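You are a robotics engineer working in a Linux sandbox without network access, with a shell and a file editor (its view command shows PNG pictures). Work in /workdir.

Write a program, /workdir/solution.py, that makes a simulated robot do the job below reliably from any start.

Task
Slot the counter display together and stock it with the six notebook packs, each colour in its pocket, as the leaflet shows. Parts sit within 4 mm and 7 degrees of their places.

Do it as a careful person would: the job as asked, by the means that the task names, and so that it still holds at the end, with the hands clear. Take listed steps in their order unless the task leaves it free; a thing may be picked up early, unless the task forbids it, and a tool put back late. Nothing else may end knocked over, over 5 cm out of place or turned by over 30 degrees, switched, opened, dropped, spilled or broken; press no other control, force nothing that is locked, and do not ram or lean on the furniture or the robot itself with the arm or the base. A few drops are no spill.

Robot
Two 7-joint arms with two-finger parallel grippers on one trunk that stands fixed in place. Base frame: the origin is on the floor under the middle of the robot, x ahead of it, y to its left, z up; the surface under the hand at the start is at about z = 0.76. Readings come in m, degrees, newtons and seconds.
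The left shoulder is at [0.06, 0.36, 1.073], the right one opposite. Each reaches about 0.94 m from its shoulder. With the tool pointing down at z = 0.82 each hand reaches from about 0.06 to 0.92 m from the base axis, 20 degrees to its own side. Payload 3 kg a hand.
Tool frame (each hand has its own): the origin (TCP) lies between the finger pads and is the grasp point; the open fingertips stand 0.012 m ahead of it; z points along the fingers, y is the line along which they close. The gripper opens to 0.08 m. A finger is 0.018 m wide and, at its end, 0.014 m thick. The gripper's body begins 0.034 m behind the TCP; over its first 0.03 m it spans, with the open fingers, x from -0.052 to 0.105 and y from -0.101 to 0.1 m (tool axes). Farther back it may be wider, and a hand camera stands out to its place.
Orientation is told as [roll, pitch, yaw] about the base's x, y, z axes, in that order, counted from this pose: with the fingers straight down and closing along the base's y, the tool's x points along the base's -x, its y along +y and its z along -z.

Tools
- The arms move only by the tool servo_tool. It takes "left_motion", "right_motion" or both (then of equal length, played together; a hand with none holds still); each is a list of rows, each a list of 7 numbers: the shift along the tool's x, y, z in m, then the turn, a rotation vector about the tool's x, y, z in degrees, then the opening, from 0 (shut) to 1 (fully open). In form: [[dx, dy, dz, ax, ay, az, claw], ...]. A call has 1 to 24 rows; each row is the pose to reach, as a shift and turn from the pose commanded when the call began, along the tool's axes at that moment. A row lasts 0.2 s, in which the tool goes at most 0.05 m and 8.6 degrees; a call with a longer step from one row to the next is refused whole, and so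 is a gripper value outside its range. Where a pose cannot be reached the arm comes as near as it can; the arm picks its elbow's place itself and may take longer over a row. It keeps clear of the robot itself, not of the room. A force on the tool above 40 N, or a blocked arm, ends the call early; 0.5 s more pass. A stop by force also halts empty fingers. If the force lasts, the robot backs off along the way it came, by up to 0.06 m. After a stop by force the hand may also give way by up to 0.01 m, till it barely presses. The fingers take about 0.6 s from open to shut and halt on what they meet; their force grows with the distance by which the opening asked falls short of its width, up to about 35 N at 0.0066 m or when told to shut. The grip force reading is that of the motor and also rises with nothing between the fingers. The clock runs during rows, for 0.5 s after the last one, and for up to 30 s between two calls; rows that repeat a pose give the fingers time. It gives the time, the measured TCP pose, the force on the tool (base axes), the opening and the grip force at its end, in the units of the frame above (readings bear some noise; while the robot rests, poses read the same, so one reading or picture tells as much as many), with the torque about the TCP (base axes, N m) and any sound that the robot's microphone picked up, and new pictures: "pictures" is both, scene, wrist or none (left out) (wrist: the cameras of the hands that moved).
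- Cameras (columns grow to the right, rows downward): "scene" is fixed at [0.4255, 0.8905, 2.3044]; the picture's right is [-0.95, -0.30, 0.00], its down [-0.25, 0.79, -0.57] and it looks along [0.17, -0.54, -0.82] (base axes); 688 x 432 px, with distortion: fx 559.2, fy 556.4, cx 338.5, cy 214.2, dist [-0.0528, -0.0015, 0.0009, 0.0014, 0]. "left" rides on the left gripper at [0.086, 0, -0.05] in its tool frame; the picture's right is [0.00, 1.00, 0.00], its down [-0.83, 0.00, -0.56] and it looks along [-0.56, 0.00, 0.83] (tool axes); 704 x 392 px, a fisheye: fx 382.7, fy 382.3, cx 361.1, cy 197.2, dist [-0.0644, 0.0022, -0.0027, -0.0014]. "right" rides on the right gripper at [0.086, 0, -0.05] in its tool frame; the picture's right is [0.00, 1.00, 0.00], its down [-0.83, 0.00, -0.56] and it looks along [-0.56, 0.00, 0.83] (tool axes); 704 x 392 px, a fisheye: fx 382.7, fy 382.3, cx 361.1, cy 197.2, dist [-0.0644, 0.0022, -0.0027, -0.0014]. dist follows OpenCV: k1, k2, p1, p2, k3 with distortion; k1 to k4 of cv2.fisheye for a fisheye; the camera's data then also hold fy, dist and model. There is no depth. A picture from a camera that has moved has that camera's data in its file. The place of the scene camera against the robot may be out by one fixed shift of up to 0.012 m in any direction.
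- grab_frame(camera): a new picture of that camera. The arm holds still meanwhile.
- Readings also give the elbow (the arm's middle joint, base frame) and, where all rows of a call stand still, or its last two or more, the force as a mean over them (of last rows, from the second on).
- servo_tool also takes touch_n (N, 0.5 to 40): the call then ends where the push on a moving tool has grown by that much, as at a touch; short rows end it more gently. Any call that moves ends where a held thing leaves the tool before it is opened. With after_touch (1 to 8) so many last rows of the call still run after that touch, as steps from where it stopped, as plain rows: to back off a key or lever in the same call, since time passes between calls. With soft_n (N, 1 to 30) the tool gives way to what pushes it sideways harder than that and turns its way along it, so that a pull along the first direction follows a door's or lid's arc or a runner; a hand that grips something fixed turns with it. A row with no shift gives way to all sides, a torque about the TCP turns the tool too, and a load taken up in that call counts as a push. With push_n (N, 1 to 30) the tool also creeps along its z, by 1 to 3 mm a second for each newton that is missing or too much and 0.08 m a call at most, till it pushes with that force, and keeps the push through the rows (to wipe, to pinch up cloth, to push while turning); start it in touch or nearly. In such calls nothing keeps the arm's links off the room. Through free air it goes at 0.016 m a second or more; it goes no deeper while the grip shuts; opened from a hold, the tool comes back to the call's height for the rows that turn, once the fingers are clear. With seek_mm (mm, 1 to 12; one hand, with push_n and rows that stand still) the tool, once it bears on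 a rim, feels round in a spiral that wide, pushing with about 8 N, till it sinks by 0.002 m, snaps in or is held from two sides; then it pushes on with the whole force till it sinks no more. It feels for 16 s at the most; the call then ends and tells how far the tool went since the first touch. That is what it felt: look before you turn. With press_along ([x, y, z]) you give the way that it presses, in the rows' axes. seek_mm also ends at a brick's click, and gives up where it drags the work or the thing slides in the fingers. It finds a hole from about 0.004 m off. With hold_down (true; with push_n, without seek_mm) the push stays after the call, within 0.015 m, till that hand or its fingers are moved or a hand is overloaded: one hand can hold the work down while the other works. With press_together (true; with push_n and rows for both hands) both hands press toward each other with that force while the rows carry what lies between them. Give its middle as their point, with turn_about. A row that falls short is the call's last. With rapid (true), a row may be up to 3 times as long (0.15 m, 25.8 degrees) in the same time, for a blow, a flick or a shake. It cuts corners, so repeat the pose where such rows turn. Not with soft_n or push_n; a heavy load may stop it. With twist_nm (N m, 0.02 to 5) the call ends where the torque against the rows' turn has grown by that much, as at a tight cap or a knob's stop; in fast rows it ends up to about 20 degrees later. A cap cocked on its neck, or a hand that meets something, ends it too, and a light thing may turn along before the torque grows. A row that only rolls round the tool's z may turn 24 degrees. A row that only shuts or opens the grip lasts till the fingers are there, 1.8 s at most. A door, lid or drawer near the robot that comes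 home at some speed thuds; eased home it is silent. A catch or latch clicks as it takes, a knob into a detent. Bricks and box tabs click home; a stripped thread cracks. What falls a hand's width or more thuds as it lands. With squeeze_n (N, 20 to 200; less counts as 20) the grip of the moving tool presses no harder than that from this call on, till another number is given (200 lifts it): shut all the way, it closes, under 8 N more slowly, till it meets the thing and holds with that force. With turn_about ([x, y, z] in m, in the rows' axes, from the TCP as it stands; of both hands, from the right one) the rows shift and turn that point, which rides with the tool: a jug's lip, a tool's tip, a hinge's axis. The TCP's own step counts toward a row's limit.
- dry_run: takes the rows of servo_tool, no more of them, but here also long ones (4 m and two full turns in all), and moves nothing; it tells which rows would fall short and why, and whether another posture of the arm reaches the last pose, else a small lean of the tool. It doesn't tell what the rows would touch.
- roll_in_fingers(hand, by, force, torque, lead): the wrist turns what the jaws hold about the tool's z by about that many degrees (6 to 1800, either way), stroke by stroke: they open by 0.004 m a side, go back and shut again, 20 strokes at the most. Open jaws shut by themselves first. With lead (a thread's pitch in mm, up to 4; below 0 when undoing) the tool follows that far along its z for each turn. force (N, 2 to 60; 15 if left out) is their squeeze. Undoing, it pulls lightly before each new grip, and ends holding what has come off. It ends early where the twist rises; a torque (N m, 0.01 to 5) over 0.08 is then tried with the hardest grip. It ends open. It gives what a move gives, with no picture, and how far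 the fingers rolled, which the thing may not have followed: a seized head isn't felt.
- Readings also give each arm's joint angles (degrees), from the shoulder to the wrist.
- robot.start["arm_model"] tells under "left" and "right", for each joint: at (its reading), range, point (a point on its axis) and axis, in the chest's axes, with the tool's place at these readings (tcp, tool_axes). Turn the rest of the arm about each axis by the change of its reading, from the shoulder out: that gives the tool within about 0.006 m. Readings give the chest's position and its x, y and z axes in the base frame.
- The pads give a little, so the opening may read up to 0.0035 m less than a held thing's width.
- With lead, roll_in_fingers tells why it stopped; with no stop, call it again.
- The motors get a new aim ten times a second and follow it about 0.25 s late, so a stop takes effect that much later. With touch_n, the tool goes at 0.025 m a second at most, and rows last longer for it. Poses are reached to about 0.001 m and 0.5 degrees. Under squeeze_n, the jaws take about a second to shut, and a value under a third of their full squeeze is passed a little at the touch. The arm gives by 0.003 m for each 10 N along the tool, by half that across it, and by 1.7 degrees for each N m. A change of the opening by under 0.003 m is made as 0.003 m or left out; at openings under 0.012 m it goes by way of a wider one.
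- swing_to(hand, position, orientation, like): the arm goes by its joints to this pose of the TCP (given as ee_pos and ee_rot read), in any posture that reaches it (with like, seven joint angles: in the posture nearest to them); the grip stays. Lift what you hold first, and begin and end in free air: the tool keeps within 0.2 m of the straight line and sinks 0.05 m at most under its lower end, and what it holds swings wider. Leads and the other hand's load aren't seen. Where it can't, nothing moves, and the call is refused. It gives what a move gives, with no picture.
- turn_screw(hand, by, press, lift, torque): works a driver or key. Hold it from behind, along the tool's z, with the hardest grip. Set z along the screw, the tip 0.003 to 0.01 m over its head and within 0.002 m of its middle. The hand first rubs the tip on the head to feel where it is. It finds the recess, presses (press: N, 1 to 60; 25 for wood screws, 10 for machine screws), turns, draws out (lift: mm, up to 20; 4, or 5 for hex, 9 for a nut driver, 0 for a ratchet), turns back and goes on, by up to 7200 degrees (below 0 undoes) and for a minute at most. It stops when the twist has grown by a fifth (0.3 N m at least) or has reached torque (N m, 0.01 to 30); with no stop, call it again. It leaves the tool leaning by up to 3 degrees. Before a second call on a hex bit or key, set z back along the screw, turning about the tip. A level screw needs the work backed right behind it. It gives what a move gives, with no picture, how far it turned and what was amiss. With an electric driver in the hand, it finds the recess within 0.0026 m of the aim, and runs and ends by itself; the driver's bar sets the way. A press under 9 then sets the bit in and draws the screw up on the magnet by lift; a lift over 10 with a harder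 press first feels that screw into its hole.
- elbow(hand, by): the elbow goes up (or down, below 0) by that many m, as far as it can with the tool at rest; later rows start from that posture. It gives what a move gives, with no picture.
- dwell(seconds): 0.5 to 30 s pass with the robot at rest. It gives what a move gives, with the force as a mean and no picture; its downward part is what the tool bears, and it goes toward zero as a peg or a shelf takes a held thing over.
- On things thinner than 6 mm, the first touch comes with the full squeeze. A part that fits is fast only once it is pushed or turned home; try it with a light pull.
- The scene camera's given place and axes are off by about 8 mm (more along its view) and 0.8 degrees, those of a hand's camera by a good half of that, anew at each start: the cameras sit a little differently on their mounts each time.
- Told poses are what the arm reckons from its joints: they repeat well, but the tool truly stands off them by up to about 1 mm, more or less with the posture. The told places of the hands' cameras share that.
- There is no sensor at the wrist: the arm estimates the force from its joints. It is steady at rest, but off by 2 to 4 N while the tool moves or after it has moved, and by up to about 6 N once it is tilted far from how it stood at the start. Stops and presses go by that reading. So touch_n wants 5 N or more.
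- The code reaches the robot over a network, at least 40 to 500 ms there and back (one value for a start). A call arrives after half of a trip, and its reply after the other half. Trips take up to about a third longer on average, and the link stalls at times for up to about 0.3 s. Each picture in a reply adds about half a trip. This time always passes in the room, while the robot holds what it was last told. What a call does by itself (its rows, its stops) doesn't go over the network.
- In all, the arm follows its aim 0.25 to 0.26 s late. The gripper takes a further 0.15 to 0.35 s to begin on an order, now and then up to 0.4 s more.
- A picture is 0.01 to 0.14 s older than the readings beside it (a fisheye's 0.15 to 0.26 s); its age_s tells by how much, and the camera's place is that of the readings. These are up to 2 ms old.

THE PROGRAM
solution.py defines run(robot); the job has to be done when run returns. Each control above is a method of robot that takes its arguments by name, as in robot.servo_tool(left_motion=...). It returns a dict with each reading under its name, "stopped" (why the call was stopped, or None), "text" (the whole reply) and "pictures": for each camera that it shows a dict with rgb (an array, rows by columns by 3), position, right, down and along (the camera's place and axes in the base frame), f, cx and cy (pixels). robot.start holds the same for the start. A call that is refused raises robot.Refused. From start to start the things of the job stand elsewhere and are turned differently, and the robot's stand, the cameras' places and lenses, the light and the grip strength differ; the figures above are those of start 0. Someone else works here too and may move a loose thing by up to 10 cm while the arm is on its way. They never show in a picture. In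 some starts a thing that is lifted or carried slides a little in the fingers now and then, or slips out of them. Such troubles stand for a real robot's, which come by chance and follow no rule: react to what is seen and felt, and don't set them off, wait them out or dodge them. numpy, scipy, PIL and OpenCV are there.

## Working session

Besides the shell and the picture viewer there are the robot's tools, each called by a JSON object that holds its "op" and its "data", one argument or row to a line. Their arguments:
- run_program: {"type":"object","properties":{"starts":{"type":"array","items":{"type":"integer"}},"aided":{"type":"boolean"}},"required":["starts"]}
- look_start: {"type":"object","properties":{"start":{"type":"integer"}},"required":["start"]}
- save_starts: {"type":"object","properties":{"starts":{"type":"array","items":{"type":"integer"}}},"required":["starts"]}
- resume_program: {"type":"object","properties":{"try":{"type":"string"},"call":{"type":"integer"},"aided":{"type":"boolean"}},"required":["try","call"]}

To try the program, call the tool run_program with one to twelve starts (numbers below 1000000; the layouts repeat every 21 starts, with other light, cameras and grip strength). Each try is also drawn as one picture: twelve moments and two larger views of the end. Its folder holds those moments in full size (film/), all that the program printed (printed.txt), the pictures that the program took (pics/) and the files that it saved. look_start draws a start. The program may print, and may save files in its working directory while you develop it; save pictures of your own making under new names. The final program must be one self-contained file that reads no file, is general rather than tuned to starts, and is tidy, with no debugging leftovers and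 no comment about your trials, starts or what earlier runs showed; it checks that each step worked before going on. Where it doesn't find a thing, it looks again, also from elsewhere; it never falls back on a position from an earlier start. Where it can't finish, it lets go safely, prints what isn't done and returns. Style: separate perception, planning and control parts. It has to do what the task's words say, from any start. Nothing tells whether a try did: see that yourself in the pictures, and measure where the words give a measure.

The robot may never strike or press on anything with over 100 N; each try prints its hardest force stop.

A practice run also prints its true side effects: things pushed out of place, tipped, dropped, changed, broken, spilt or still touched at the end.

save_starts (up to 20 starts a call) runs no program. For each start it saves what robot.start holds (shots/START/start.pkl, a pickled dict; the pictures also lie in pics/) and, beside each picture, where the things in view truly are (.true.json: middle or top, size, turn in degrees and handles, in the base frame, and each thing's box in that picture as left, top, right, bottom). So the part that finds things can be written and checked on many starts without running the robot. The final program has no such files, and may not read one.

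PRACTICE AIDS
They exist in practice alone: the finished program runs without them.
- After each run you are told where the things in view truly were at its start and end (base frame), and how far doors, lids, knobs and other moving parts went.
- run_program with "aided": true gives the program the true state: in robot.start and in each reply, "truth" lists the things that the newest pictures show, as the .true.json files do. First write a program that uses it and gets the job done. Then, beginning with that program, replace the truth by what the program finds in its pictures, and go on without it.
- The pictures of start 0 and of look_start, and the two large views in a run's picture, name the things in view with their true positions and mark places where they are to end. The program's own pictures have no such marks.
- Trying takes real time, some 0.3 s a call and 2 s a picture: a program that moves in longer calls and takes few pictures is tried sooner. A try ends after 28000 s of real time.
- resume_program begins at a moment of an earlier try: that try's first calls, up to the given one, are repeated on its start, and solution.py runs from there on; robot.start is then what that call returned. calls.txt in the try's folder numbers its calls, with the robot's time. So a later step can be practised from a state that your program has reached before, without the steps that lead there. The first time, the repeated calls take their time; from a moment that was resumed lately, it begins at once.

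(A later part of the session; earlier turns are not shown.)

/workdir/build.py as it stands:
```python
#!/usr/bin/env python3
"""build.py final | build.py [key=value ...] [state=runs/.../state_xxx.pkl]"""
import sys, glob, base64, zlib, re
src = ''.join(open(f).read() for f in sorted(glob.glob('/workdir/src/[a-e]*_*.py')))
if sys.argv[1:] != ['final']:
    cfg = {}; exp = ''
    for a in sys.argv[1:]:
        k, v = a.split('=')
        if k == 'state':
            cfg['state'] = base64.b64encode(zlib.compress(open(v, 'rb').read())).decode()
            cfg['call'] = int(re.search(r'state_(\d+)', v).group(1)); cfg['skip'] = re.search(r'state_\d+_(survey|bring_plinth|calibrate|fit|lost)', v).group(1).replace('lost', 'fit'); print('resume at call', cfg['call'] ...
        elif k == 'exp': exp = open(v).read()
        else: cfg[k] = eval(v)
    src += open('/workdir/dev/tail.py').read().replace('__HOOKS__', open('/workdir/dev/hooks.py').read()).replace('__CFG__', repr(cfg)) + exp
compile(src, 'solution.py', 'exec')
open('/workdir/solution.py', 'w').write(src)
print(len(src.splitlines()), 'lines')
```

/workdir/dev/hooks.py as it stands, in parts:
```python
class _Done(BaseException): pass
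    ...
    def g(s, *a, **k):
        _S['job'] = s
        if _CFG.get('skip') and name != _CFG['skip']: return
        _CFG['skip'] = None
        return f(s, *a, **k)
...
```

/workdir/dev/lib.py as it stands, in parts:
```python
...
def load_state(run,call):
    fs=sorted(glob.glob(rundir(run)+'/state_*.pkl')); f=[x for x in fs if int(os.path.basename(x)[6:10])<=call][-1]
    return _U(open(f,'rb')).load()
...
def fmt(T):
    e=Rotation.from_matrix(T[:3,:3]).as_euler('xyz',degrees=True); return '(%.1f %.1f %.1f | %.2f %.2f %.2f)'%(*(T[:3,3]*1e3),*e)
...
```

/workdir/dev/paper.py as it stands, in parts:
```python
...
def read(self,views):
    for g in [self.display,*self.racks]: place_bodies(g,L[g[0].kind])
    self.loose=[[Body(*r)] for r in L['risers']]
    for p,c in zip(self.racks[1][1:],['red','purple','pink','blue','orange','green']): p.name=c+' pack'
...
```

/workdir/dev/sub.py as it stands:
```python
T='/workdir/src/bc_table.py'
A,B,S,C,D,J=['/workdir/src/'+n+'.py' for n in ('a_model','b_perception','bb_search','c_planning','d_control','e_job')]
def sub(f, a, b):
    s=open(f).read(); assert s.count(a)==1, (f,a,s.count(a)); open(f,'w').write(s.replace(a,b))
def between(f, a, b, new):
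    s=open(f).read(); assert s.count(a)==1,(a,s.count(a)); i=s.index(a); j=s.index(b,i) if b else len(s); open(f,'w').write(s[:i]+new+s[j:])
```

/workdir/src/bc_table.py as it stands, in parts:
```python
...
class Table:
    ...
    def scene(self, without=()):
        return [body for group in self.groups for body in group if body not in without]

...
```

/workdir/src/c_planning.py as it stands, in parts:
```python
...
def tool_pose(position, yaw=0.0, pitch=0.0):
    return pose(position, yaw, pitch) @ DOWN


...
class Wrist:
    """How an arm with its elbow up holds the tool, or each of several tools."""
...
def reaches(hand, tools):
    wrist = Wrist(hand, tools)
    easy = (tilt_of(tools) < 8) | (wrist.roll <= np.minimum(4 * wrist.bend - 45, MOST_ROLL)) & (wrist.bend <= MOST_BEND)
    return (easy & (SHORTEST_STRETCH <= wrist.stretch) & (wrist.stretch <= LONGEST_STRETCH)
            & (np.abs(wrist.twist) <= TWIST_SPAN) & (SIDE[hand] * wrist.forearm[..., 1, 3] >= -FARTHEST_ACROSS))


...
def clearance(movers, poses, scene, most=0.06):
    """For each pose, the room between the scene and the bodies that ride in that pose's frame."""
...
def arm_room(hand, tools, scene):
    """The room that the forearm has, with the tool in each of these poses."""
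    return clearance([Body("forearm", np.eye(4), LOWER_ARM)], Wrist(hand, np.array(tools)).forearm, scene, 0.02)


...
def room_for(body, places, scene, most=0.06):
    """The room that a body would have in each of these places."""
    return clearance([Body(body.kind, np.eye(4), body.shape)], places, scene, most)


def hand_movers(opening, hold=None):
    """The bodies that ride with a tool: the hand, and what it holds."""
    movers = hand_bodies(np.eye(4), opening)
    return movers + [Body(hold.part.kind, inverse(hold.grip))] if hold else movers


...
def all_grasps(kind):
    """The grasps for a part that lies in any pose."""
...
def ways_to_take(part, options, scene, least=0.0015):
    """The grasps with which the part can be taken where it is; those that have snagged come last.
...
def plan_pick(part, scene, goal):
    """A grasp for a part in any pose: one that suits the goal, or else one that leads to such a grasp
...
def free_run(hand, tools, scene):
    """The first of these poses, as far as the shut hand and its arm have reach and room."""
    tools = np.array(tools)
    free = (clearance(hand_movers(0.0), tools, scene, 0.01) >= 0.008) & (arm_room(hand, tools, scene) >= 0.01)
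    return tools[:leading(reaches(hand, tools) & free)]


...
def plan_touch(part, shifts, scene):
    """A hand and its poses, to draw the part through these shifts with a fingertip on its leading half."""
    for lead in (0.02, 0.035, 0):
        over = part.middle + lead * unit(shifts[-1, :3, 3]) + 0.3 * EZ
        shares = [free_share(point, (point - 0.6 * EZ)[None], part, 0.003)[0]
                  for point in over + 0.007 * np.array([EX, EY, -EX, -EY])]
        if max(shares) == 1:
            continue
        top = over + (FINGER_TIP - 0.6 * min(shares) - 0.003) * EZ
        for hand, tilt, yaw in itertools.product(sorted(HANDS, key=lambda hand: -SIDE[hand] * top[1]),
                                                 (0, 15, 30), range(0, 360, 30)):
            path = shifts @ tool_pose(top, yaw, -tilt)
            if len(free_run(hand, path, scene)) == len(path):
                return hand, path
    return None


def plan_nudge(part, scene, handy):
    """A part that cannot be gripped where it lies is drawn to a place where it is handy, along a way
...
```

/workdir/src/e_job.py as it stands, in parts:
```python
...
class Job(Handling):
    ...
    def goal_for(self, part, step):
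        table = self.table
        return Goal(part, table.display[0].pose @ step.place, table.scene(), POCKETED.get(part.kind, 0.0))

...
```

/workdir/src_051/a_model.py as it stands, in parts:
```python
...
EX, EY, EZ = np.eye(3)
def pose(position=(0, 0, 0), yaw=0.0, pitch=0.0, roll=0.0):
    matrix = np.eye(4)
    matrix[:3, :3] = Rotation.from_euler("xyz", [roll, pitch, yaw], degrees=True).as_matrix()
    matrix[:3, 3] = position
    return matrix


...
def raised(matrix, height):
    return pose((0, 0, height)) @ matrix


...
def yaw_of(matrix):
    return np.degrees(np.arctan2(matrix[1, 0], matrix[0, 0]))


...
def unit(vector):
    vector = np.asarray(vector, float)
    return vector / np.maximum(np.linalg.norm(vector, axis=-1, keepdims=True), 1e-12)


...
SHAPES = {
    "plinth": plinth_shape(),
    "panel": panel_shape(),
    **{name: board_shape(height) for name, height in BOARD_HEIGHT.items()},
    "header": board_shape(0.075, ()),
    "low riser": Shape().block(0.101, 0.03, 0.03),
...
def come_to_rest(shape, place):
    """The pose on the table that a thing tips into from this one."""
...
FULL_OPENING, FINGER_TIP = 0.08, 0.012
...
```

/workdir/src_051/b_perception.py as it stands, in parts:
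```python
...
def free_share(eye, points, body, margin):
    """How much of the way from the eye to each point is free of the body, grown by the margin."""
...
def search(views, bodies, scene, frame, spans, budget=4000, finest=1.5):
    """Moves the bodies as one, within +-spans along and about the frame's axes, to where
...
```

```bash
cd /workdir && sed -n 1,456p src/a_model.py | grep -n "def \|^class " ; grep -n "def come_to_rest" -A22 src/a_model.py; grep -n "def place_bodies" -B8 -A10 src/a_model.py;  grep -n "def as_gripped" -A16 src/a_model.py
```

```text
31:def pose(position=(0, 0, 0), yaw=0.0, pitch=0.0, roll=0.0):
38:def step_pose(step):
48:def pose_step(matrix):
52:def inverse(matrix):
59:def rigid(matrix):
66:def apply(matrix, points):
70:def raised(matrix, height):
74:def blend(start, end, share):
78:def gap_between(first, second):
84:def yaw_of(matrix):
88:def wrap(angle, period=360.0):
92:def unit(vector):
97:class Shape:
102:    def __init__(self):
108:    def size(self):
112:    def middle(self):
116:    def ends(self):
121:    def corners(self):
124:    def fill(self, low, high):
128:    def edge(self, start, end, *faces):
136:    def box(self, low, high, along=(0, 1, 2), foot=True):
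151:    def block(self, x, y, top, bottom=0.0, at=(0, 0), **options):
155:    def recess(self, at, x, y, top, depth):
162:    def plate(self, outline, thickness):
189:def plinth_shape():
198:def panel_shape():
215:def board_shape(height, slots=SLOT_X):
228:def post_shape():
237:def pack_shape():
242:def board_rack_shape():
249:def pack_rack_shape():
296:def panel_place(x):
300:def board_place(kind):
304:def pocket_place(row, side, height=0.0):
309:def post_place(x):
316:class Step:
319:    def __init__(self, name, place):
323:def leaflet():
333:class Body:
336:    def __init__(self, kind, place, shape=None):
347:    def middle(self):
351:    def thin(self):
355:    def reversible(self):
364:def half_turns(shape):
371:def same_outline(shape):
378:def turns_of(part):
383:def turned_like(part, place):
388:def come_to_rest(shape, place):
397:def stood_up(place):
402:def as_gripped(part):
408:def leans(part):
412:def loaded(kind, contents=()):
417:def move_bodies(bodies, motion):
422:def place_bodies(bodies, place):
430:def finger_shape(opening):
455:def hand_bodies(tool, opening):
388:def come_to_rest(shape, place):
389-    """The pose on the table that a thing tips into from this one."""
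390-    up = place[:3, np.argmax(np.abs(place[2, :3]) / shape.size)]
391-    turn = Rotation.align_vectors([EZ], [up * np.sign(up[2])])[0].as_rotvec(degrees=True)
392-    middle = pose(apply(place, shape.middle))
393-    place = middle @ step_pose([0, 0, 0, *turn]) @ inverse(middle) @ place
394-    return raised(place, TABLE_Z - apply(place, shape.corners)[:, 2].min())
395-
396-
397-def stood_up(place):
398-    """The pose of a part that leans a little, set upright on its foot. Other poses stay."""
399-    return pose(place[:3, 3], yaw_of(place)) if place[2, 2] > np.cos(np.radians(7)) else place
400-
401-
402-def as_gripped(part):
403-    """The pose in which a part is gripped: the fingers set a leaning plate upright on their way in."""
404-    lean = np.degrees(np.arcsin(np.clip(part.pose[2, 1], -1, 1)))
405-    return part.pose @ pose(roll=-lean) if part.thin and abs(lean) < 7 and part.pose[2, 2] > 0.9 else part.pose
406-
407-
408-def leans(part):
409-    return part.pose[2, 2] < np.cos(np.radians(1.2))
410-
414-    return [Body(kind, np.eye(4)), *(Body(part, place) for part, place in contents)]
415-
416-
417-def move_bodies(bodies, motion):
418-    for body in bodies:
419-        body.pose = rigid(motion @ body.pose)
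420-
421-
422:def place_bodies(bodies, place):
423-    """Puts the first body at the place, and takes the others along."""
424-    move_bodies(bodies, place @ inverse(bodies[0].pose))
425-
426-
427-FULL_OPENING, FINGER_TIP = 0.08, 0.012
428-
429-
430-def finger_shape(opening):
431-    shape = Shape()
432-    for side in (-1, 1):
402:def as_gripped(part):
403-    """The pose in which a part is gripped: the fingers set a leaning plate upright on their way in."""
404-    lean = np.degrees(np.arcsin(np.clip(part.pose[2, 1], -1, 1)))
405-    return part.pose @ pose(roll=-lean) if part.thin and abs(lean) < 7 and part.pose[2, 2] > 0.9 else part.pose
406-
407-
408-def leans(part):
409-    return part.pose[2, 2] < np.cos(np.radians(1.2))
410-
411-
412-def loaded(kind, contents=()):
413-    """A thing that stands on the table, followed by the things that it holds."""
414-    return [Body(kind, np.eye(4)), *(Body(part, place) for part, place in contents)]
415-
416-
417-def move_bodies(bodies, motion):
418-    for body in bodies:
```

```bash
cd /workdir && grep -n "def hunt" -A22 src/bb_search.py; grep -n "^def search" -A32 src/b*_*.py; grep -n "def on_table" -A6 src/b*_*.py
```

```text
src/b_perception.py:238:def search(views, bodies, scene, frame, spans, budget=4000, finest=1.5):
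src/b_perception.py-239-    """Moves the bodies as one, within +-spans along and about the frame's axes, to where
src/b_perception.py-240-    edges and colours fit best. Returns the score of that fit."""
src/b_perception.py-241-    lines = outlines(views, bodies, scene, max(30, 240 // len(bodies)))
src/b_perception.py-242-    if sum(map(len, lines)) < 10:
src/b_perception.py-243-        return 0.0
src/b_perception.py-244-    spans, to_frame = np.asarray(spans, float), inverse(frame)
src/b_perception.py-245-    axes = np.flatnonzero(spans)
src/b_perception.py-246-
src/b_perception.py-247-    def pixels_of(line, steps):
src/b_perception.py-248-        to_camera = (inverse(line.view.pose) @ frame @ step_pose(steps) @ to_frame).astype(np.float32)
src/b_perception.py-249-        local = line.points.astype(np.float32) @ to_camera[:, :3, :3].transpose(0, 2, 1)
src/b_perception.py-250-        return line.view.project_local(local + to_camera[:, None, :3, 3])
src/b_perception.py-251-
src/b_perception.py-252-    def score(steps, grain):
src/b_perception.py-253-        total, blur = np.zeros(len(steps)), grain / 2 if grain > 2 else 0.0
src/b_perception.py-254-        for line in lines:
src/b_perception.py-255-            view, pixels = line.view, pixels_of(line, steps)
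src/b_perception.py-256-            total += line.edginess(pixels, blur).sum(1)
src/b_perception.py-257-            if line.body.colour != "white" or line.body.kind == "pack":
src/b_perception.py-258-                name = "cover" if line.body.kind == "pack" else line.body.colour
src/b_perception.py-259-                colour, out = view.colour_map(name, blur), max(2, 0.7 * grain) * line.normals[line.rim]
src/b_perception.py-260-                inside = view.read(colour, pixels[:, line.rim] - out)
src/b_perception.py-261-                outside = view.read(colour, pixels[:, line.rim] + out)
src/b_perception.py-262-                total += (inside - 0.7 * outside).sum(1) * (0.3 if name == "cover" else 0.8)
src/b_perception.py-263-        return total / (sum(map(len, lines)) + 15)
src/b_perception.py-264-
src/b_perception.py-265-    probe = np.vstack([np.zeros(6), np.diag(spans * 0.01)[axes]])
src/b_perception.py-266-    moved = np.concatenate([((p[1:] - p[0]) * line.normals).sum(2) for line in lines
src/b_perception.py-267-                            for p in [pixels_of(line, probe)]], axis=1)
src/b_perception.py-268-    range_px = np.percentile(np.abs(moved), 85, axis=1) * 100
src/b_perception.py-269-    grain = finest
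src/b_perception.py-270-    while np.prod(2 * np.ceil(range_px / grain) + 1) > budget:
src/b_perception.py:366:def on_table(bodies, shift=0.02, turn=10.0):
src/b_perception.py-367-    """The freedom of bodies that stand on the table with the first of them."""
src/b_perception.py-368-    return Freedom(bodies, [shift, shift, 0, 0, 0, turn], pose(bodies[0].middle))
src/b_perception.py-369-
src/b_perception.py-370-
src/b_perception.py-371-def unsteady(views, shift=0.0005, turn=0.1):
src/b_perception.py-372-    """The freedoms of cameras that truly stand a little off their told places."""
```

```bash
cd /workdir && grep -n "def hunt" -A20 src/b*_*.py; cat src/bb_search.py
```

```text
src/b_perception.py:401:def hunt(views, bodies, scene, starts, shift, turn):
src/b_perception.py-402-    """Tries the first body, with the others on it, near each start pose and leaves it at the best."""
src/b_perception.py-403-    def search_from(start, spans, **options):
src/b_perception.py-404-        place_bodies(bodies, start)
src/b_perception.py-405-        return search(views, bodies, [*scene, *bodies], start, spans, **options), bodies[0].pose
src/b_perception.py-406-
src/b_perception.py-407-    found = [search_from(start, [shift, shift, 0, 0, 0, turn], budget=600, finest=5.0) for start in starts]
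src/b_perception.py-408-    found.sort(key=lambda result: -result[0])
src/b_perception.py-409-    found = [search_from(start, [0.01, 0.01, 0, 0, 0, 5], budget=600) for _, start in found[:5]]
src/b_perception.py-410-    if not found:
src/b_perception.py-411-        return 0.0
src/b_perception.py-412-    score, best = max(found, key=lambda result: result[0])
src/b_perception.py-413-    place_bodies(bodies, best)
src/b_perception.py-414-    refine(views, bodies, [*scene, *bodies], [on_table(bodies), *unsteady(views, 0.001, 0.2)])
src/b_perception.py-415-    return score
src/b_perception.py-416-
src/b_perception.py-417-
src/b_perception.py-418-def find(views, bodies, scene):
src/b_perception.py-419-    """Looks for a thing that stands on the table, with what it holds, by its colour and then by
src/b_perception.py-420-    its edges. Tells how well it fits."""
src/b_perception.py-421-    colour, heights, blur, offset, yaws, shift = CLUES[bodies[0].kind]


# ---- A part that has fallen may lie in any pose. Straight edges that the known things do not
# explain are matched between views, and the part's own edges are laid along them.

FALLEN_FIT = 0.62


class Sketch:
    """The unexplained straight edges of a view, as a pinhole camera in its place would draw them."""

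    FOCUS, SIZE, COARSE = 380.0, np.array([920, 480]), 4

    def __init__(self, view, scene, colours):
        self.pose, self.eye = view.pose, view.pose[:3, 3]
        rays = self.rays(np.moveaxis(np.mgrid[:self.SIZE[0], :self.SIZE[1]], 0, -1).swapaxes(0, 1))
        pixels = view.project_local(rays).astype(np.float32)
        image, colour = (cv2.remap(source, pixels[..., 0], pixels[..., 1], cv2.INTER_LINEAR, borderMode=cv2.BORDER_REPLICATE)
                         for source in (view.image, np.max([view.colour_map(name) for name in colours], axis=0)))
        self.colour = cv2.dilate(colour, np.ones((7, 7)))
        coarse = np.s_[self.COARSE // 2::self.COARSE, self.COARSE // 2::self.COARSE]
        self.depth = self.depth_of(rays[coarse], [*scene, TABLE], 0.0)
        self.depth[~view.shows(pixels[coarse]) | (self.depth_of(rays[coarse], view.hands, 0.003) < 1)] = 0
        self.depth = np.where(self.depth > 0, cv2.dilate(self.depth, np.ones((3, 3))), 0)
        self.depth[[0, -1]], self.depth[:, [0, -1]] = 0, 0
        known = self.draw(np.concatenate([np.zeros((0, 2, 2)), *(
            self.strokes(outline) for outline in outlines([view], scene, scene, 2000))]), 0.9)
        known = np.array([cv2.dilate(layer, np.ones((5, 5))) for layer in known])
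        segments = self.detect(image)
        points = segments[:, :1] + np.linspace(0.05, 0.95, 10)[:, None] * np.diff(segments, axis=1)
        fresh = ~self.look_up(known, points, self.bins_of(segments)[:, None]).astype(bool) & (self.depth_at(points) > 0)
        self.segments = segments[fresh.mean(1) > 0.35]
        edges = np.array([spread_out(layer, 2.5) for layer in self.draw(self.segments, 0.75)])
        self.edges = np.array([cv2.subtract(layer, cv2.subtract(cv2.blur(layer, (41, 41)), 45)) for layer in edges])

    def rays(self, pixels):
        flat = (pixels - self.SIZE / 2) / self.FOCUS
        return np.concatenate([flat, np.ones_like(flat[..., :1])], -1).astype(np.float32)

    def pixels(self, local):
        return local[..., :2] * (np.float32(self.FOCUS) / np.maximum(local[..., 2:], 0.01)) + np.float32(self.SIZE / 2)

    def depth_of(self, rays, bodies, margin):
        ends = apply(self.pose, rays.reshape(-1, 3))
        shares = np.min([free_share(self.eye, ends, body, margin) for body in bodies], axis=0)
        return shares.reshape(rays.shape[:2]).astype(np.float32)

    def look_up(self, image, pixels, *layer):
        at = np.clip(pixels + 0.5, 0, np.array(image.shape[:-3:-1], np.float32) - 1).astype(np.int32)
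        return image[(*layer, at[..., 1], at[..., 0])]

    def depth_at(self, pixels):
        return self.look_up(self.depth, pixels / self.COARSE - 0.5)

    def strokes(self, outline):
        """An outline's points as short segments."""
        half = outline.directions @ outline.body.pose[:3, :3].T * Shape.SPACING / 2
        return self.pixels(apply(inverse(self.pose), np.stack([outline.points - half, outline.points + half], 1)))

    @staticmethod
    def bins_of(segments):
        return direction_bins((segments[:, 1] - segments[:, 0])[:, ::-1] * (1, -1))

    def draw(self, segments, spread):
        """Edge maps that show the segments, each in the layers near to its direction."""
        along = segments[:, 1] - segments[:, 0]
        turns = np.arctan2(-along[:, 0], along[:, 1]) * View.BINS / np.pi
        layers = np.zeros((View.BINS, *self.SIZE[::-1]), np.uint8)
        for index, layer in enumerate(layers):
            chosen = segments[np.abs(wrap(turns - index, View.BINS)) < spread]
            cv2.polylines(layer, list(np.rint(chosen).astype(np.int32)), False, 255)
        return layers

    @staticmethod
    def detect(image):
        """The straight edges of brightness and of colour, the longest first."""
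        red, green, blue = cv2.split(image)
        detector = cv2.createLineSegmentDetector(cv2.LSD_REFINE_STD, 0.8, 0.6, 0.8)
        found = [detector.detect(np.clip(channel, 0, 255).astype(np.uint8))[0]
                 for channel in ((red + green + blue) / 3 - 70, 128 + (red - blue) / 2, 128 + (red - green) / 2)]
        segments = np.concatenate([np.zeros((0, 1, 4)), *(part for part in found if part is not None)]).reshape(-1, 2, 2)
        lengths = np.linalg.norm(segments[:, 1] - segments[:, 0], axis=1)
        return segments[np.argsort(-lengths)[:np.sum(lengths > 11)]]

    def evidence(self, local, directions):
        """For points on edges, in the camera's frame: how well each is drawn, and whether it is in sight."""
        pixels = self.pixels(local)
        normals = local[..., (1, 2)] * directions[..., (2, 0)] - local[..., (2, 0)] * directions[..., (1, 2)]
        drawn = self.look_up(self.edges, pixels, direction_bins(normals)) * np.float32(1 / 255)
        return drawn, (local[..., 2] > 0.05) & (local[..., 2] < self.depth_at(pixels) + 0.006)

    def score(self, edges, poses):
        """For each pose of a shape, how well its edge points are drawn, less the wrong colour beside them."""
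        to_camera = (inverse(self.pose) @ poses).astype(np.float32)
        turns, shifts, edges = to_camera[:, :3, :3], to_camera[:, None, :3, 3], edges.astype(np.float32)
        eyes = -(shifts @ turns)[:, 0]
        first, second = (eyes @ edges[:, k].T > (edges[:, k] * edges[:, 0]).sum(1) for k in (2, 4))
        turns = turns.transpose(0, 2, 1)
        drawn, seen = self.evidence(edges[:, 0] @ turns + shifts, edges[:, 1] @ turns)
        inside = edges[:, 0] + edges[:, 3] * np.minimum(0.5, 0.01 / np.linalg.norm(edges[:, 3], axis=1))[:, None]
        wrong = 1 - self.look_up(self.colour, self.pixels(inside @ turns + shifts)) * np.float32(1 / 255)
        return (seen * ((first | second) * (drawn - 0.25) - 0.6 * first * wrong)).mean(1)


def edges_in_space(sketches, near, most):
    """The straight edges that several sketches agree on, each as its two ends, the clearest first."""
    planes = []
    for sketch in sketches:
        rays = sketch.rays(sketch.segments[:250]) @ sketch.pose[:3, :3].T
        planes.append((sketch.eye, rays, unit(np.cross(rays[:, 0], rays[:, 1]))))
    lines = []
    for (eye_a, rays_a, normals_a), (eye_b, rays_b, normals_b) in itertools.combinations(planes, 2):
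        a, b = np.nonzero(np.abs(normals_a @ normals_b.T) < np.cos(np.radians(8)))
        ends = [eye + rays * ((normals @ (other - eye))[:, None, None] / (rays @ normals[..., None] + 1e-12))
                for eye, other, rays, normals in ((eye_a, eye_b, rays_a[a], normals_b[b]),
                                                  (eye_b, eye_a, rays_b[b], normals_a[a]))]
        along = unit(np.cross(normals_a[a], normals_b[b]))
        spans = np.sort([(end @ along[..., None])[..., 0] for end in ends], axis=2)
        shared = np.stack([spans[..., 0].max(0), spans[..., 1].min(0)], 1)
        ends = ends[0][:, :1] + (shared - (ends[0][:, 0] * along).sum(1, keepdims=True))[..., None] * along[:, None]
        length = shared[:, 1] - shared[:, 0]
        inside = (np.linalg.norm((ends - near)[..., :2], axis=2) < 0.4) & (np.abs(ends[..., 2] - TABLE_Z - 0.165) < 0.17)
        lines.append(ends[inside.all(1) & (length > 0.015) & (length > 0.25 * np.ptp(spans, axis=(0, 2)))])
    lines = np.concatenate(lines)
    points = lines[:, :1] + np.linspace(0.05, 0.95, 8)[:, None] * np.diff(lines, axis=1)
    votes = 0
    for sketch in sketches:
        drawn, seen = sketch.evidence(apply(inverse(sketch.pose), points), np.diff(lines, axis=1) @ sketch.pose[:3, :3])
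        votes = votes + ((drawn - 0.25) * seen).mean(1)
    lines = lines[np.argsort(-np.maximum(votes - 0.8, 0) * np.sqrt(np.linalg.norm(lines[:, 1] - lines[:, 0], axis=1)))]
    return distinct_lines(lines, most)


def distinct_lines(lines, most):
    """The first of the lines, leaving out those that run along an earlier one."""
    chosen = []
    while len(lines) and len(chosen) < most:
        chosen.append(lines[0])
        off = np.linalg.norm(np.cross(lines - lines[0, 0], unit(lines[0, 1] - lines[0, 0])), axis=2)
        lines = lines[off.max(1) > 0.0045]
    return chosen


def line_frame(line):
    """A frame in the middle of a line, with its x along it; and the line's length."""
    start, end = line
    frame = pose((start + end) / 2)
    frame[:3, :3] = Rotation.align_vectors([unit(end - start)], [EX])[0].as_matrix()
    return frame, np.linalg.norm(end - start)


def poses_along(shape, line):
    """The poses in which one of the shape's long edges runs along the line, clear of the table."""
    frame, length = line_frame(line)
    own = np.array(sorted(shape.lines, key=lambda ends: -np.linalg.norm(ends[1] - ends[0])))
    corners, poses = np.c_[shape.corners, np.ones(len(shape.corners))], [np.zeros((0, 4, 4))]
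    for edge, own_length in map(line_frame, distinct_lines(own, 8)):
        if own_length > max(length - 0.03, 0.04):
            radius = np.linalg.norm(apply(inverse(edge), shape.corners)[:, 1:], axis=1).max()
            slack = abs(own_length - length) / 2 + 0.004
            slides, rolls = np.meshgrid(np.linspace(-slack, slack, int(slack / 0.004) + 2),
                                        np.linspace(0, 360, int(radius / 0.0013) + 4, endpoint=False))
            steps = step_pose(np.c_[slides.ravel(), np.zeros((slides.size, 2)), rolls.ravel(), np.zeros((slides.size, 2))])
            poses += [frame @ steps @ pose(yaw=yaw) @ inverse(edge) for yaw in (0, 180)]
    poses = np.concatenate(poses)
    return poses[(poses[:, 2] @ corners.T).min(1) > TABLE_Z - 0.006]


def distinct_poses(shape, poses, scores, most):
    """The best poses, leaving out those that are close to a better one."""
    poses, chosen = poses[np.argsort(-scores)], []
    corners = np.c_[shape.corners, np.ones(len(shape.corners))].T
    while len(poses) and len(chosen) < most:
        chosen.append(poses[0])
        poses = poses[np.abs((poses - poses[0]) @ corners).max((1, 2)) > 0.008]
    return chosen


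def likely_poses(sketches, shape, near, most):
    """The poses of the shape that the sketches bear out best."""
    def scores(poses, points):
        edges = shape.edges[np.linspace(0, len(shape.edges) - 1, points).astype(int)]
        return np.concatenate([sum(sketch.score(edges, poses[i:i + 2000]) for sketch in sketches)
                               for i in range(0, len(poses), 2000)])

    def polish(place):
        middle, sway = pose(shape.middle), np.r_[[0.003] * 3, np.degrees(0.006 / np.hypot(*shape.size[[[1, 2, 0], [2, 0, 1]]]))]
        for scale in (1.5, 1, 0.7, 0.4):
            steps = np.vstack([np.zeros(6), scale * sway * random.normal(size=(100, 6)) * (random.random((100, 6)) < 0.5)])
            poses = place @ middle @ step_pose(steps) @ inverse(middle)
            place = poses[scores(poses, 90).argmax()]
        return place

    random, found = np.random.default_rng(0), []
    for line in edges_in_space(sketches, near, 16):
        poses = poses_along(shape, line)
        if len(poses):
            best = poses[np.argsort(-scores(poses, 28))[:150]]
            found += distinct_poses(shape, best, scores(best, 120), 2)
    for count in (12, most):
        if found:
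            poses = np.array([place @ turn for place in found for turn in half_turns(shape)])
            found = [polish(place) for place in distinct_poses(shape, poses, scores(poses, 150), 2 * count)]
            found = distinct_poses(shape, np.array(found), scores(np.array(found), 200), count)
    return found


def colours_of(part):
    if part.kind == "pack":
        return "white", part.name.split()[0]
    return (part.colour, "red") if part.kind in PRINTED else (part.colour,)


def print_shown(views, part, scene):
    """How much redder the part is where its front bears red words than on the rest of its faces."""
    levels = []
    for view in views:
        front = apply(inverse(part.pose), view.pose[:3, 3])[1] < 0
        face = [[x, (-1 if front else 1) * 0.0021, z * part.shape.size[2]]
                for x in np.linspace(-0.1, 0.1, 40) for z in np.linspace(0.4, 0.65, 6)]
        points = apply(part.pose, face)
        seen = in_sight(view, points, scene, part)
        words = front & (np.array(face)[seen, 0] > PRINTED[part.kind])
        levels.extend(np.where(words, 1, -1) * view.read(view.colour_map("red"), view.project(points[seen])))
    return np.sum(levels) / (len(levels) + 20)


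def slot_shown(views, post, scene):
    """How many more points on the edges of a post's slot the views bear out than chance would."""
    slot = np.array([0, 0, POST_LENGTH - POST_SLOT / 2])
    return sum(np.sum(outline.borne_out() - 0.45, where=np.all(np.abs(outline.local - slot) < (0.004, 1, POST_SLOT / 2), axis=1))
               for outline in outlines(views, [post], scene))


def right_way_round(views, part, scene, last):
    """Of the poses in which the part has the same outline, the one that its print or its slot and its
    last pose speak for. A riser has no top or front of its own."""
    place, merits, turns = part.pose, [], same_outline(part.shape)
    if part.kind == "post":
        turns = [turn @ pose(yaw=yaw) for turn in half_turns(part.shape) for yaw in (0, 90)]
    for turn in turns:
        part.pose = place @ turn
        merit = part.pose[:3, 0] @ last[:3, 0]
        if part.kind == "post":
            merit += part.pose[:3, 2] @ last[:3, 2] + slot_shown(views, part, scene)
        elif part.kind in PRINTED:
            merit += 30 * print_shown(views, part, scene)
        merits.append(merit + (4 if "riser" in part.kind else 0.1) * part.pose[2, 2])
    return place @ turns[int(np.argmax(merits))]


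def find_fallen(views, part, scene, near):
    """Looks for a part in any pose, near that point or in one of its homes. Tells whether it was found."""
    sketches, fits, last = [Sketch(view, scene, colours_of(part)) for view in views], [], part.pose
    middle = pose(part.shape.middle)
    for part.pose in [*part.homes, *likely_poses(sketches, part.shape, near, 8)]:
        refine(views, [part], scene, [Freedom([part], [0.004] * 3 + [4] * 3, part.pose @ middle)], (5, 3, 2))
        drawn = sum(sketch.score(part.shape.edges, part.pose[None])[0] for sketch in sketches) / len(views)
        room, fit = room_for(part, part.pose, [*scene, TABLE])[0], support(views, [part], scene)
        fits.append((fit + drawn - 50 * max(0, abs(room) - 0.0025), part.pose))
    merit, part.pose = max(fits, key=lambda result: result[0], default=(0, last))
    part.pose = right_way_round(views, part, scene, last) if merit >= FALLEN_FIT else last
    return merit >= FALLEN_FIT
```

```bash
cd /workdir && python - <<'E'
exec(open('dev/sub.py').read())
sub(B,"""        return search(views, bodies, [*scene, *bodies], start, spans, **options), bodies[0].pose
""","""        level = pose(bodies[0].middle, yaw_of(start))
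        return search(views, bodies, [*scene, *bodies], level, spans, **options), bodies[0].pose
""")
E
cat > dev/p1.py <<'E'
exec(open('/workdir/dev/lib.py').read())
import sys,time
for k in ('plinth','board rack','pack rack','post stand','low riser'): print(k,SHAPES[k].middle,SHAPES[k].size)
job=load_state('062',1619)
t=job.table
part=[g[0] for g in t.loose if g[0].kind=='post'][0]
part.pose=pose((0,0,0.0225))@part.pose
print(fmt(part.pose),part.middle)
step=[s for s in job.steps if s.name=='post'][0]
goal=job.goal_for(part,step)
t0=time.time()
print(plan_pick(part,t.scene(),goal),time.time()-t0)
plan=plan_nudge(part,t.scene(),functools.partial(plan_pick,goal=goal))
print(plan and (plan[0],fmt(plan[1][0]),fmt(plan[1][-1])),time.time()-t0)
E
python dev/p1.py; grep -n "post" runs/062_start2/*.txt | grep -i "truly" | cut -c1-300 | head; ls runs/062_start2 | grep -v state | head -20
```

```text
plinth [0.    0.    0.013] [0.27  0.193 0.026]
board rack [0.    0.    0.011] [0.2   0.297 0.022]
pack rack [0.    0.    0.013] [0.252 0.166 0.026]
post stand [0.     0.     0.0168] [0.15   0.06   0.0335]
low riser [0.    0.    0.015] [0.101 0.03  0.03 ]
(883.9 -335.2 767.0 | 90.00 0.00 -168.86) [ 0.8592 -0.2098  0.767 ]
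None 0.24391579627990723
None 16.920738697052002
calls.txt
film
film.png
log.txt
o0294_001_lost_panel.jpg
o0311_002_offered_panel.jpg
o0469_003_lost_price_board.jpg
o0551_004_lost_low_board.jpg
o0557_005_lost_low_board.jpg
o0569_006_lost_low_board.jpg
o0575_007_lost_low_board.jpg
o0587_008_lost_low_board.jpg
o0594_009_lost_low_board.jpg
o0607_010_lost_low_board.jpg
o0613_011_lost_low_board.jpg
o0630_012_lost_low_board.jpg
o0636_013_lost_low_board.jpg
o0648_014_lost_low_board.jpg
o0654_015_lost_low_board.jpg
o0666_016_lost_low_board.jpg
```

```bash
cd /workdir && cat >> dev/p1.py <<'E'
scene=t.scene()
others, flat = [body for body in scene if body is not part], come_to_rest(part.shape, part.pose)
size, least = part.shape.size, min(0.008, room_for(part, part.pose, others)[0] - 0.001)
print(size,least,[(b.name,round(room_for(part,part.pose,[b])[0],3)) for b in others if room_for(part,part.pose,[b])[0]<0.05])
ways = [pose(yaw=yaw)[:3, :3] @ flat[:3, np.argmin(np.abs(flat[2, :3]) - size)] for yaw in range(0, 360, 30)]
for way in ways:
    tip=np.max(np.abs(way @ flat[:3, :3]) / size) * (np.abs(flat[2, :3]) @ size)
    out=[]
    for distance in (0.02, 0.04, 0.06, 0.08, 0.11, 0.14, 0.18, 0.23):
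        shifts, moved = np.array([pose(way * distance * share) for share in np.linspace(0, 1, 11)]), copy.copy(part)
        moved.pose = shifts[-1] @ flat
        a=room_for(part, shifts @ part.pose, others).min() >= least and room_for(part, moved.pose, others)[0] >= 0.008
        b=a and plan_touch(part, shifts, others) is not None
        c=a and len(ways_to_take(moved,all_grasps('post'),others))
        d=c and plan_pick(moved,others,goal) is not None
        out.append(f'{int(a)}{int(b)}/{int(c)}/{int(d)}')
    print(way,round(tip,2),out)
E
python dev/p1.py
```

```text
plinth [0.    0.    0.013] [0.27  0.193 0.026]
board rack [0.    0.    0.011] [0.2   0.297 0.022]
pack rack [0.    0.    0.013] [0.252 0.166 0.026]
post stand [0.     0.     0.0168] [0.15   0.06   0.0335]
low riser [0.    0.    0.015] [0.101 0.03  0.03 ]
(883.9 -335.2 767.0 | 90.00 0.00 -168.86) [ 0.8592 -0.2098  0.767 ]
None 0.24815917015075684
None 17.077579736709595
[0.014  0.014  0.2555] -0.01000000126192277 [('post stand', np.float64(-0.009))]
[-0.1932  0.9812 -0.    ] 0.05 ['00/0/0', '00/0/0', '10/0/0', '10/0/0', '10/0/0', '10/0/0', '10/0/0', '10/1/1']
[-0.6579  0.7531 -0.    ] 0.5 ['00/0/0', '00/0/0', '10/14/1', '10/12/1', '10/10/1', '10/6/1', '10/0/0', '10/0/0']
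[-0.9463  0.3232 -0.    ] 0.87 ['00/0/0', '00/0/0', '00/0/0', '00/0/0', '00/0/0', '00/0/0', '00/0/0', '00/0/0']
[-0.9812 -0.1932 -0.    ] 1.0 ['00/0/0', '00/0/0', '00/0/0', '00/0/0', '00/0/0', '00/0/0', '00/0/0', '00/0/0']
[-0.7531 -0.6579 -0.    ] 0.87 ['00/0/0', '00/0/0', '00/0/0', '00/0/0', '00/0/0', '00/0/0', '00/0/0', '00/0/0']
[-0.3232 -0.9463 -0.    ] 0.5 ['00/0/0', '00/0/0', '00/0/0', '00/0/0', '10/4/1', '00/0/0', '00/0/0', '00/0/0']
[ 0.1932 -0.9812 -0.    ] 0.05 ['00/0/0', '00/0/0', '00/0/0', '00/0/0', '00/0/0', '00/0/0', '00/0/0', '00/0/0']
[ 0.6579 -0.7531 -0.    ] 0.5 ['00/0/0', '00/0/0', '00/0/0', '10/0/0', '10/0/0', '10/0/0', '10/0/0', '10/0/0']
[ 0.9463 -0.3232 -0.    ] 0.87 ['00/0/0', '00/0/0', '10/0/0', '10/0/0', '10/0/0', '10/0/0', '10/0/0', '10/0/0']
[ 0.9812  0.1932 -0.    ] 1.0 ['00/0/0', '10/0/0', '10/0/0', '10/0/0', '10/0/0', '10/0/0', '10/0/0', '10/0/0']
[ 0.7531  0.6579 -0.    ] 0.87 ['00/0/0', '00/0/0', '10/0/0', '10/0/0', '10/0/0', '10/0/0', '10/0/0', '10/0/0']
[ 0.3232  0.9463 -0.    ] 0.5 ['00/0/0', '00/0/0', '10/0/0', '10/0/0', '10/0/0', '10/0/0', '10/0/0', '10/0/0']
```

```bash
cd /workdir && cat > dev/p2.py <<'E'
exec(open('/workdir/dev/lib.py').read())
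job=load_state('062',1619)
t=job.table
part=[g[0] for g in t.loose if g[0].kind=='post'][0]
part.pose=pose((0,0,0.0225))@part.pose
others=t.scene(without=[part])
way=np.array([-0.6579,0.7531,0]); shifts=np.array([pose(way * 0.08 * share) for share in np.linspace(0, 1, 11)])
for lead in (0.02, 0.035, 0):
    over = part.middle + lead * unit(shifts[-1, :3, 3]) + 0.3 * EZ
    shares = [free_share(point, (point - 0.6 * EZ)[None], part, 0.003)[0] for point in over + 0.007 * np.array([EX, EY, -EX, -EY])]
    print(lead,shares)
    top = over + (FINGER_TIP - 0.6 * min(shares) - 0.003) * EZ
    for tilt in (0,15,30,45):
        print(tilt,top,[ (int(reaches('right',tool_pose(top,yaw,-tilt))), len(free_run('right',shifts@tool_pose(top,yaw,-tilt),others))) for yaw in range(0,360,30)])
E
python dev/p2.py; grep -n "def free_share" -A16 src/b_perception.py
```

```text
0.02 [np.float64(0.4833333333337723), np.float64(0.48333333333825057), np.float64(1.0), np.float64(1.0)]
0 [ 0.8461 -0.1948  0.786 ] [(0, 0), (0, 0), (0, 0), (0, 0), (0, 0), (0, 0), (0, 0), (0, 0), (0, 0), (0, 0), (0, 0), (0, 0)]
15 [ 0.8461 -0.1948  0.786 ] [(1, 0), (1, 0), (1, 0), (0, 0), (0, 0), (0, 0), (0, 0), (0, 0), (0, 0), (0, 0), (1, 0), (1, 0)]
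30 [ 0.8461 -0.1948  0.786 ] [(0, 0), (0, 0), (1, 0), (0, 0), (0, 0), (0, 0), (0, 0), (0, 0), (0, 0), (0, 0), (1, 0), (1, 0)]
45 [ 0.8461 -0.1948  0.786 ] [(0, 0), (0, 0), (1, 0), (0, 0), (0, 0), (0, 0), (0, 0), (0, 0), (0, 0), (0, 0), (0, 0), (0, 0)]
0.035 [np.float64(1.0), np.float64(1.0), np.float64(1.0), np.float64(1.0)]
0 [ 0.8362 -0.1835  0.476 ] [(0, 0), (0, 0), (0, 0), (0, 0), (0, 0), (0, 0), (0, 0), (0, 0), (0, 0), (0, 0), (0, 0), (0, 0)]
15 [ 0.8362 -0.1835  0.476 ] [(0, 0), (0, 0), (0, 0), (0, 0), (0, 0), (0, 0), (0, 0), (0, 0), (0, 0), (0, 0), (0, 0), (0, 0)]
30 [ 0.8362 -0.1835  0.476 ] [(0, 0), (0, 0), (0, 0), (0, 0), (0, 0), (0, 0), (0, 0), (0, 0), (0, 0), (0, 0), (0, 0), (0, 0)]
45 [ 0.8362 -0.1835  0.476 ] [(0, 0), (0, 0), (0, 0), (0, 0), (0, 0), (0, 0), (0, 0), (0, 0), (0, 0), (0, 0), (0, 0), (0, 0)]
0 [np.float64(0.48333333332610295), np.float64(0.48333333333058126), np.float64(0.4833333333405635), np.float64(0.48333333333608525)]
0 [ 0.8592 -0.2098  0.786 ] [(0, 0), (0, 0), (0, 0), (0, 0), (0, 0), (0, 0), (0, 0), (0, 0), (0, 0), (0, 0), (0, 0), (0, 0)]
15 [ 0.8592 -0.2098  0.786 ] [(1, 0), (1, 0), (1, 0), (0, 0), (0, 0), (0, 0), (0, 0), (0, 0), (0, 0), (0, 0), (0, 0), (1, 0)]
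30 [ 0.8592 -0.2098  0.786 ] [(0, 0), (1, 0), (1, 0), (0, 0), (0, 0), (0, 0), (0, 0), (0, 0), (0, 0), (0, 0), (1, 0), (1, 0)]
45 [ 0.8592 -0.2098  0.786 ] [(0, 0), (0, 0), (1, 0), (0, 0), (0, 0), (0, 0), (0, 0), (0, 0), (0, 0), (0, 0), (1, 0), (0, 0)]
124:def free_share(eye, points, body, margin):
125-    """How much of the way from the eye to each point is free of the body, grown by the margin."""
126-    to_local = inverse(body.pose)
127-    start = apply(to_local, eye)
128-    ray = apply(to_local, points) - start
129-    ray = 1 / np.where(np.abs(ray) < 1e-9, 1e-9, ray)
130-
131-    def entry(lows, highs, rays):
132-        one, two = (lows - margin - start) * rays[:, None], (highs + margin - start) * rays[:, None]
133-        enter, leave = np.minimum(one, two).max(2), np.maximum(one, two).min(2)
134-        return np.where((enter < leave) & (enter < 1) & (leave > 0), enter, 1).min(1)
135-
136-    lows, highs = body.shape.lows, body.shape.highs
137-    shares = entry(lows.min(0)[None], highs.max(0)[None], ray)
138-    crossing = shares < 1
139-    if len(lows) > 1 and crossing.any():
140-        shares[crossing] = entry(lows, highs, ray[crossing])
```

```bash
cd /workdir && cat >> dev/p2.py <<'E'
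for tilt,yaw in ((15,0),(15,30),(15,330),(30,60),(30,300)):
    tool=tool_pose(top,yaw,-tilt)
    print(tilt,yaw,[(b.name,round(clearance(hand_movers(0.0),tool,[b])[0],3),round(arm_room('right',[tool],[b])[0],3)) for b in others if clearance(hand_movers(0.0),tool,[b])[0]<0.01 or arm_room('right',[tool],[b])[0]<0.012], Wrist('right',tool).stretch, Wrist('right',raised(tool,.05)).stretch)
print([(b.name,b.middle) for b in t.display])
print(reaches('right',shifts@tool_pose(top,30,-15)))
E
python dev/p2.py | tail -8
```

```text
45 [ 0.8592 -0.2098  0.786 ] [(0, 0), (0, 0), (1, 0), (0, 0), (0, 0), (0, 0), (0, 0), (0, 0), (0, 0), (0, 0), (1, 0), (0, 0)]
15 0 [('purple pack', np.float64(0.06), np.float64(-0.0))] 0.6843803600927889 0.6781859102670386
15 30 [('pack rack', np.float64(0.006), np.float64(0.02))] 0.6863303637210871 0.6802286765443828
15 330 [('purple pack', np.float64(0.06), np.float64(-0.016))] 0.6952547306048691 0.6896077050812107
30 60 [('pack rack', np.float64(-0.018), np.float64(0.02)), ('post stand', np.float64(0.007), np.float64(0.02))] 0.6842212140739875 0.6764144343576309
30 300 [('tall board', np.float64(0.06), np.float64(-0.001)), ('green pack', np.float64(0.06), np.float64(-0.016)), ('purple pack', np.float64(0.06), np.float64(-0.051))] 0.709233972649642 0.7032960245777455
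[('plinth', array([ 0.5228, -0.0604,  0.773 ])), ('panel', array([0.512 , 0.0496, 0.8442])), ('panel', array([ 0.5121, -0.0605,  0.8445])), ('panel', array([ 0.5126, -0.1706,  0.8444])), ('price board', array([ 0.4555, -0.0602,  0.8084])), ('high board', array([ 0.5309, -0.0599,  0.8384])), ('tall board', array([ 0.569 , -0.0582,  0.8535])), ('low riser', array([ 0.5121, -0.0042,  0.8   ])), ('tall riser', array([ 0.55  , -0.0066,  0.8159])), ('tall riser', array([ 0.5504, -0.1163,  0.816 ])), ('blue pack', array([ 0.4757, -0.0059,  0.8592])), ('red pack', array([ 0.5131, -0.0052,  0.8892])), ('green pack', array([ 0.5131, -0.1151,  0.8895])), ('pink pack', array([ 0.55  , -0.0057,  0.9194])), ('purple pack', array([ 0.5506, -0.1148,  0.9193]))]
[ True  True  True  True  True  True  True  True  True  True  True]
```

```bash
cd /workdir && python - <<'E'
exec(open('dev/sub.py').read())
sub(C,"""                                                 (0, 15, 30), range(0, 360, 30)):
            path = shifts""","""                                                 (0, 10, 20, 30), range(0, 360, 15)):
            path = shifts""")
E
python dev/p1.py | sed -n 6,22p
```

```text
(883.9 -335.2 767.0 | 90.00 0.00 -168.86) [ 0.8592 -0.2098  0.767 ]
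None 0.2597694396972656
('right', '(859.2 -209.8 786.0 | 180.00 10.00 -150.00)', '(819.8 -164.7 786.0 | 180.00 10.00 -150.00)') 0.8542914390563965
[0.014  0.014  0.2555] -0.01000000126192277 [('post stand', np.float64(-0.009))]
[-0.1932  0.9812 -0.    ] 0.05 ['00/0/0', '00/0/0', '11/0/0', '11/0/0', '11/0/0', '10/0/0', '10/0/0', '10/1/1']
[-0.6579  0.7531 -0.    ] 0.5 ['00/0/0', '00/0/0', '11/14/1', '11/12/1', '11/10/1', '10/6/1', '10/0/0', '10/0/0']
[-0.9463  0.3232 -0.    ] 0.87 ['00/0/0', '00/0/0', '00/0/0', '00/0/0', '00/0/0', '00/0/0', '00/0/0', '00/0/0']
[-0.9812 -0.1932 -0.    ] 1.0 ['00/0/0', '00/0/0', '00/0/0', '00/0/0', '00/0/0', '00/0/0', '00/0/0', '00/0/0']
[-0.7531 -0.6579 -0.    ] 0.87 ['00/0/0', '00/0/0', '00/0/0', '00/0/0', '00/0/0', '00/0/0', '00/0/0', '00/0/0']
[-0.3232 -0.9463 -0.    ] 0.5 ['00/0/0', '00/0/0', '00/0/0', '00/0/0', '10/4/1', '00/0/0', '00/0/0', '00/0/0']
[ 0.1932 -0.9812 -0.    ] 0.05 ['00/0/0', '00/0/0', '00/0/0', '00/0/0', '00/0/0', '00/0/0', '00/0/0', '00/0/0']
[ 0.6579 -0.7531 -0.    ] 0.5 ['00/0/0', '00/0/0', '00/0/0', '10/0/0', '10/0/0', '10/0/0', '10/0/0', '10/0/0']
[ 0.9463 -0.3232 -0.    ] 0.87 ['00/0/0', '00/0/0', '10/0/0', '10/0/0', '10/0/0', '10/0/0', '10/0/0', '10/0/0']
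[ 0.9812  0.1932 -0.    ] 1.0 ['00/0/0', '10/0/0', '10/0/0', '10/0/0', '10/0/0', '10/0/0', '10/0/0', '10/0/0']
[ 0.7531  0.6579 -0.    ] 0.87 ['00/0/0', '00/0/0', '10/0/0', '10/0/0', '10/0/0', '10/0/0', '10/0/0', '10/0/0']
[ 0.3232  0.9463 -0.    ] 0.5 ['00/0/0', '00/0/0', '10/0/0', '10/0/0', '10/0/0', '10/0/0', '10/0/0', '10/0/0']
```

```bash
cd /workdir; ls -d runs/051* runs/038*; cp -r src src_063; python build.py overlays=0; nproc; df -h /workdir | tail -1
```

```text
runs/038_start32
runs/038_start35
runs/038_start42
runs/038_start44
runs/038_start47
runs/038_start48
runs/051_start31
runs/051_start34
runs/051_start36
runs/051_start37
runs/051_start39
runs/051_start40
runs/051_start41
runs/051_start43
3130 lines
2
/dev/vda        252G  6.0G   76G   8% /
```

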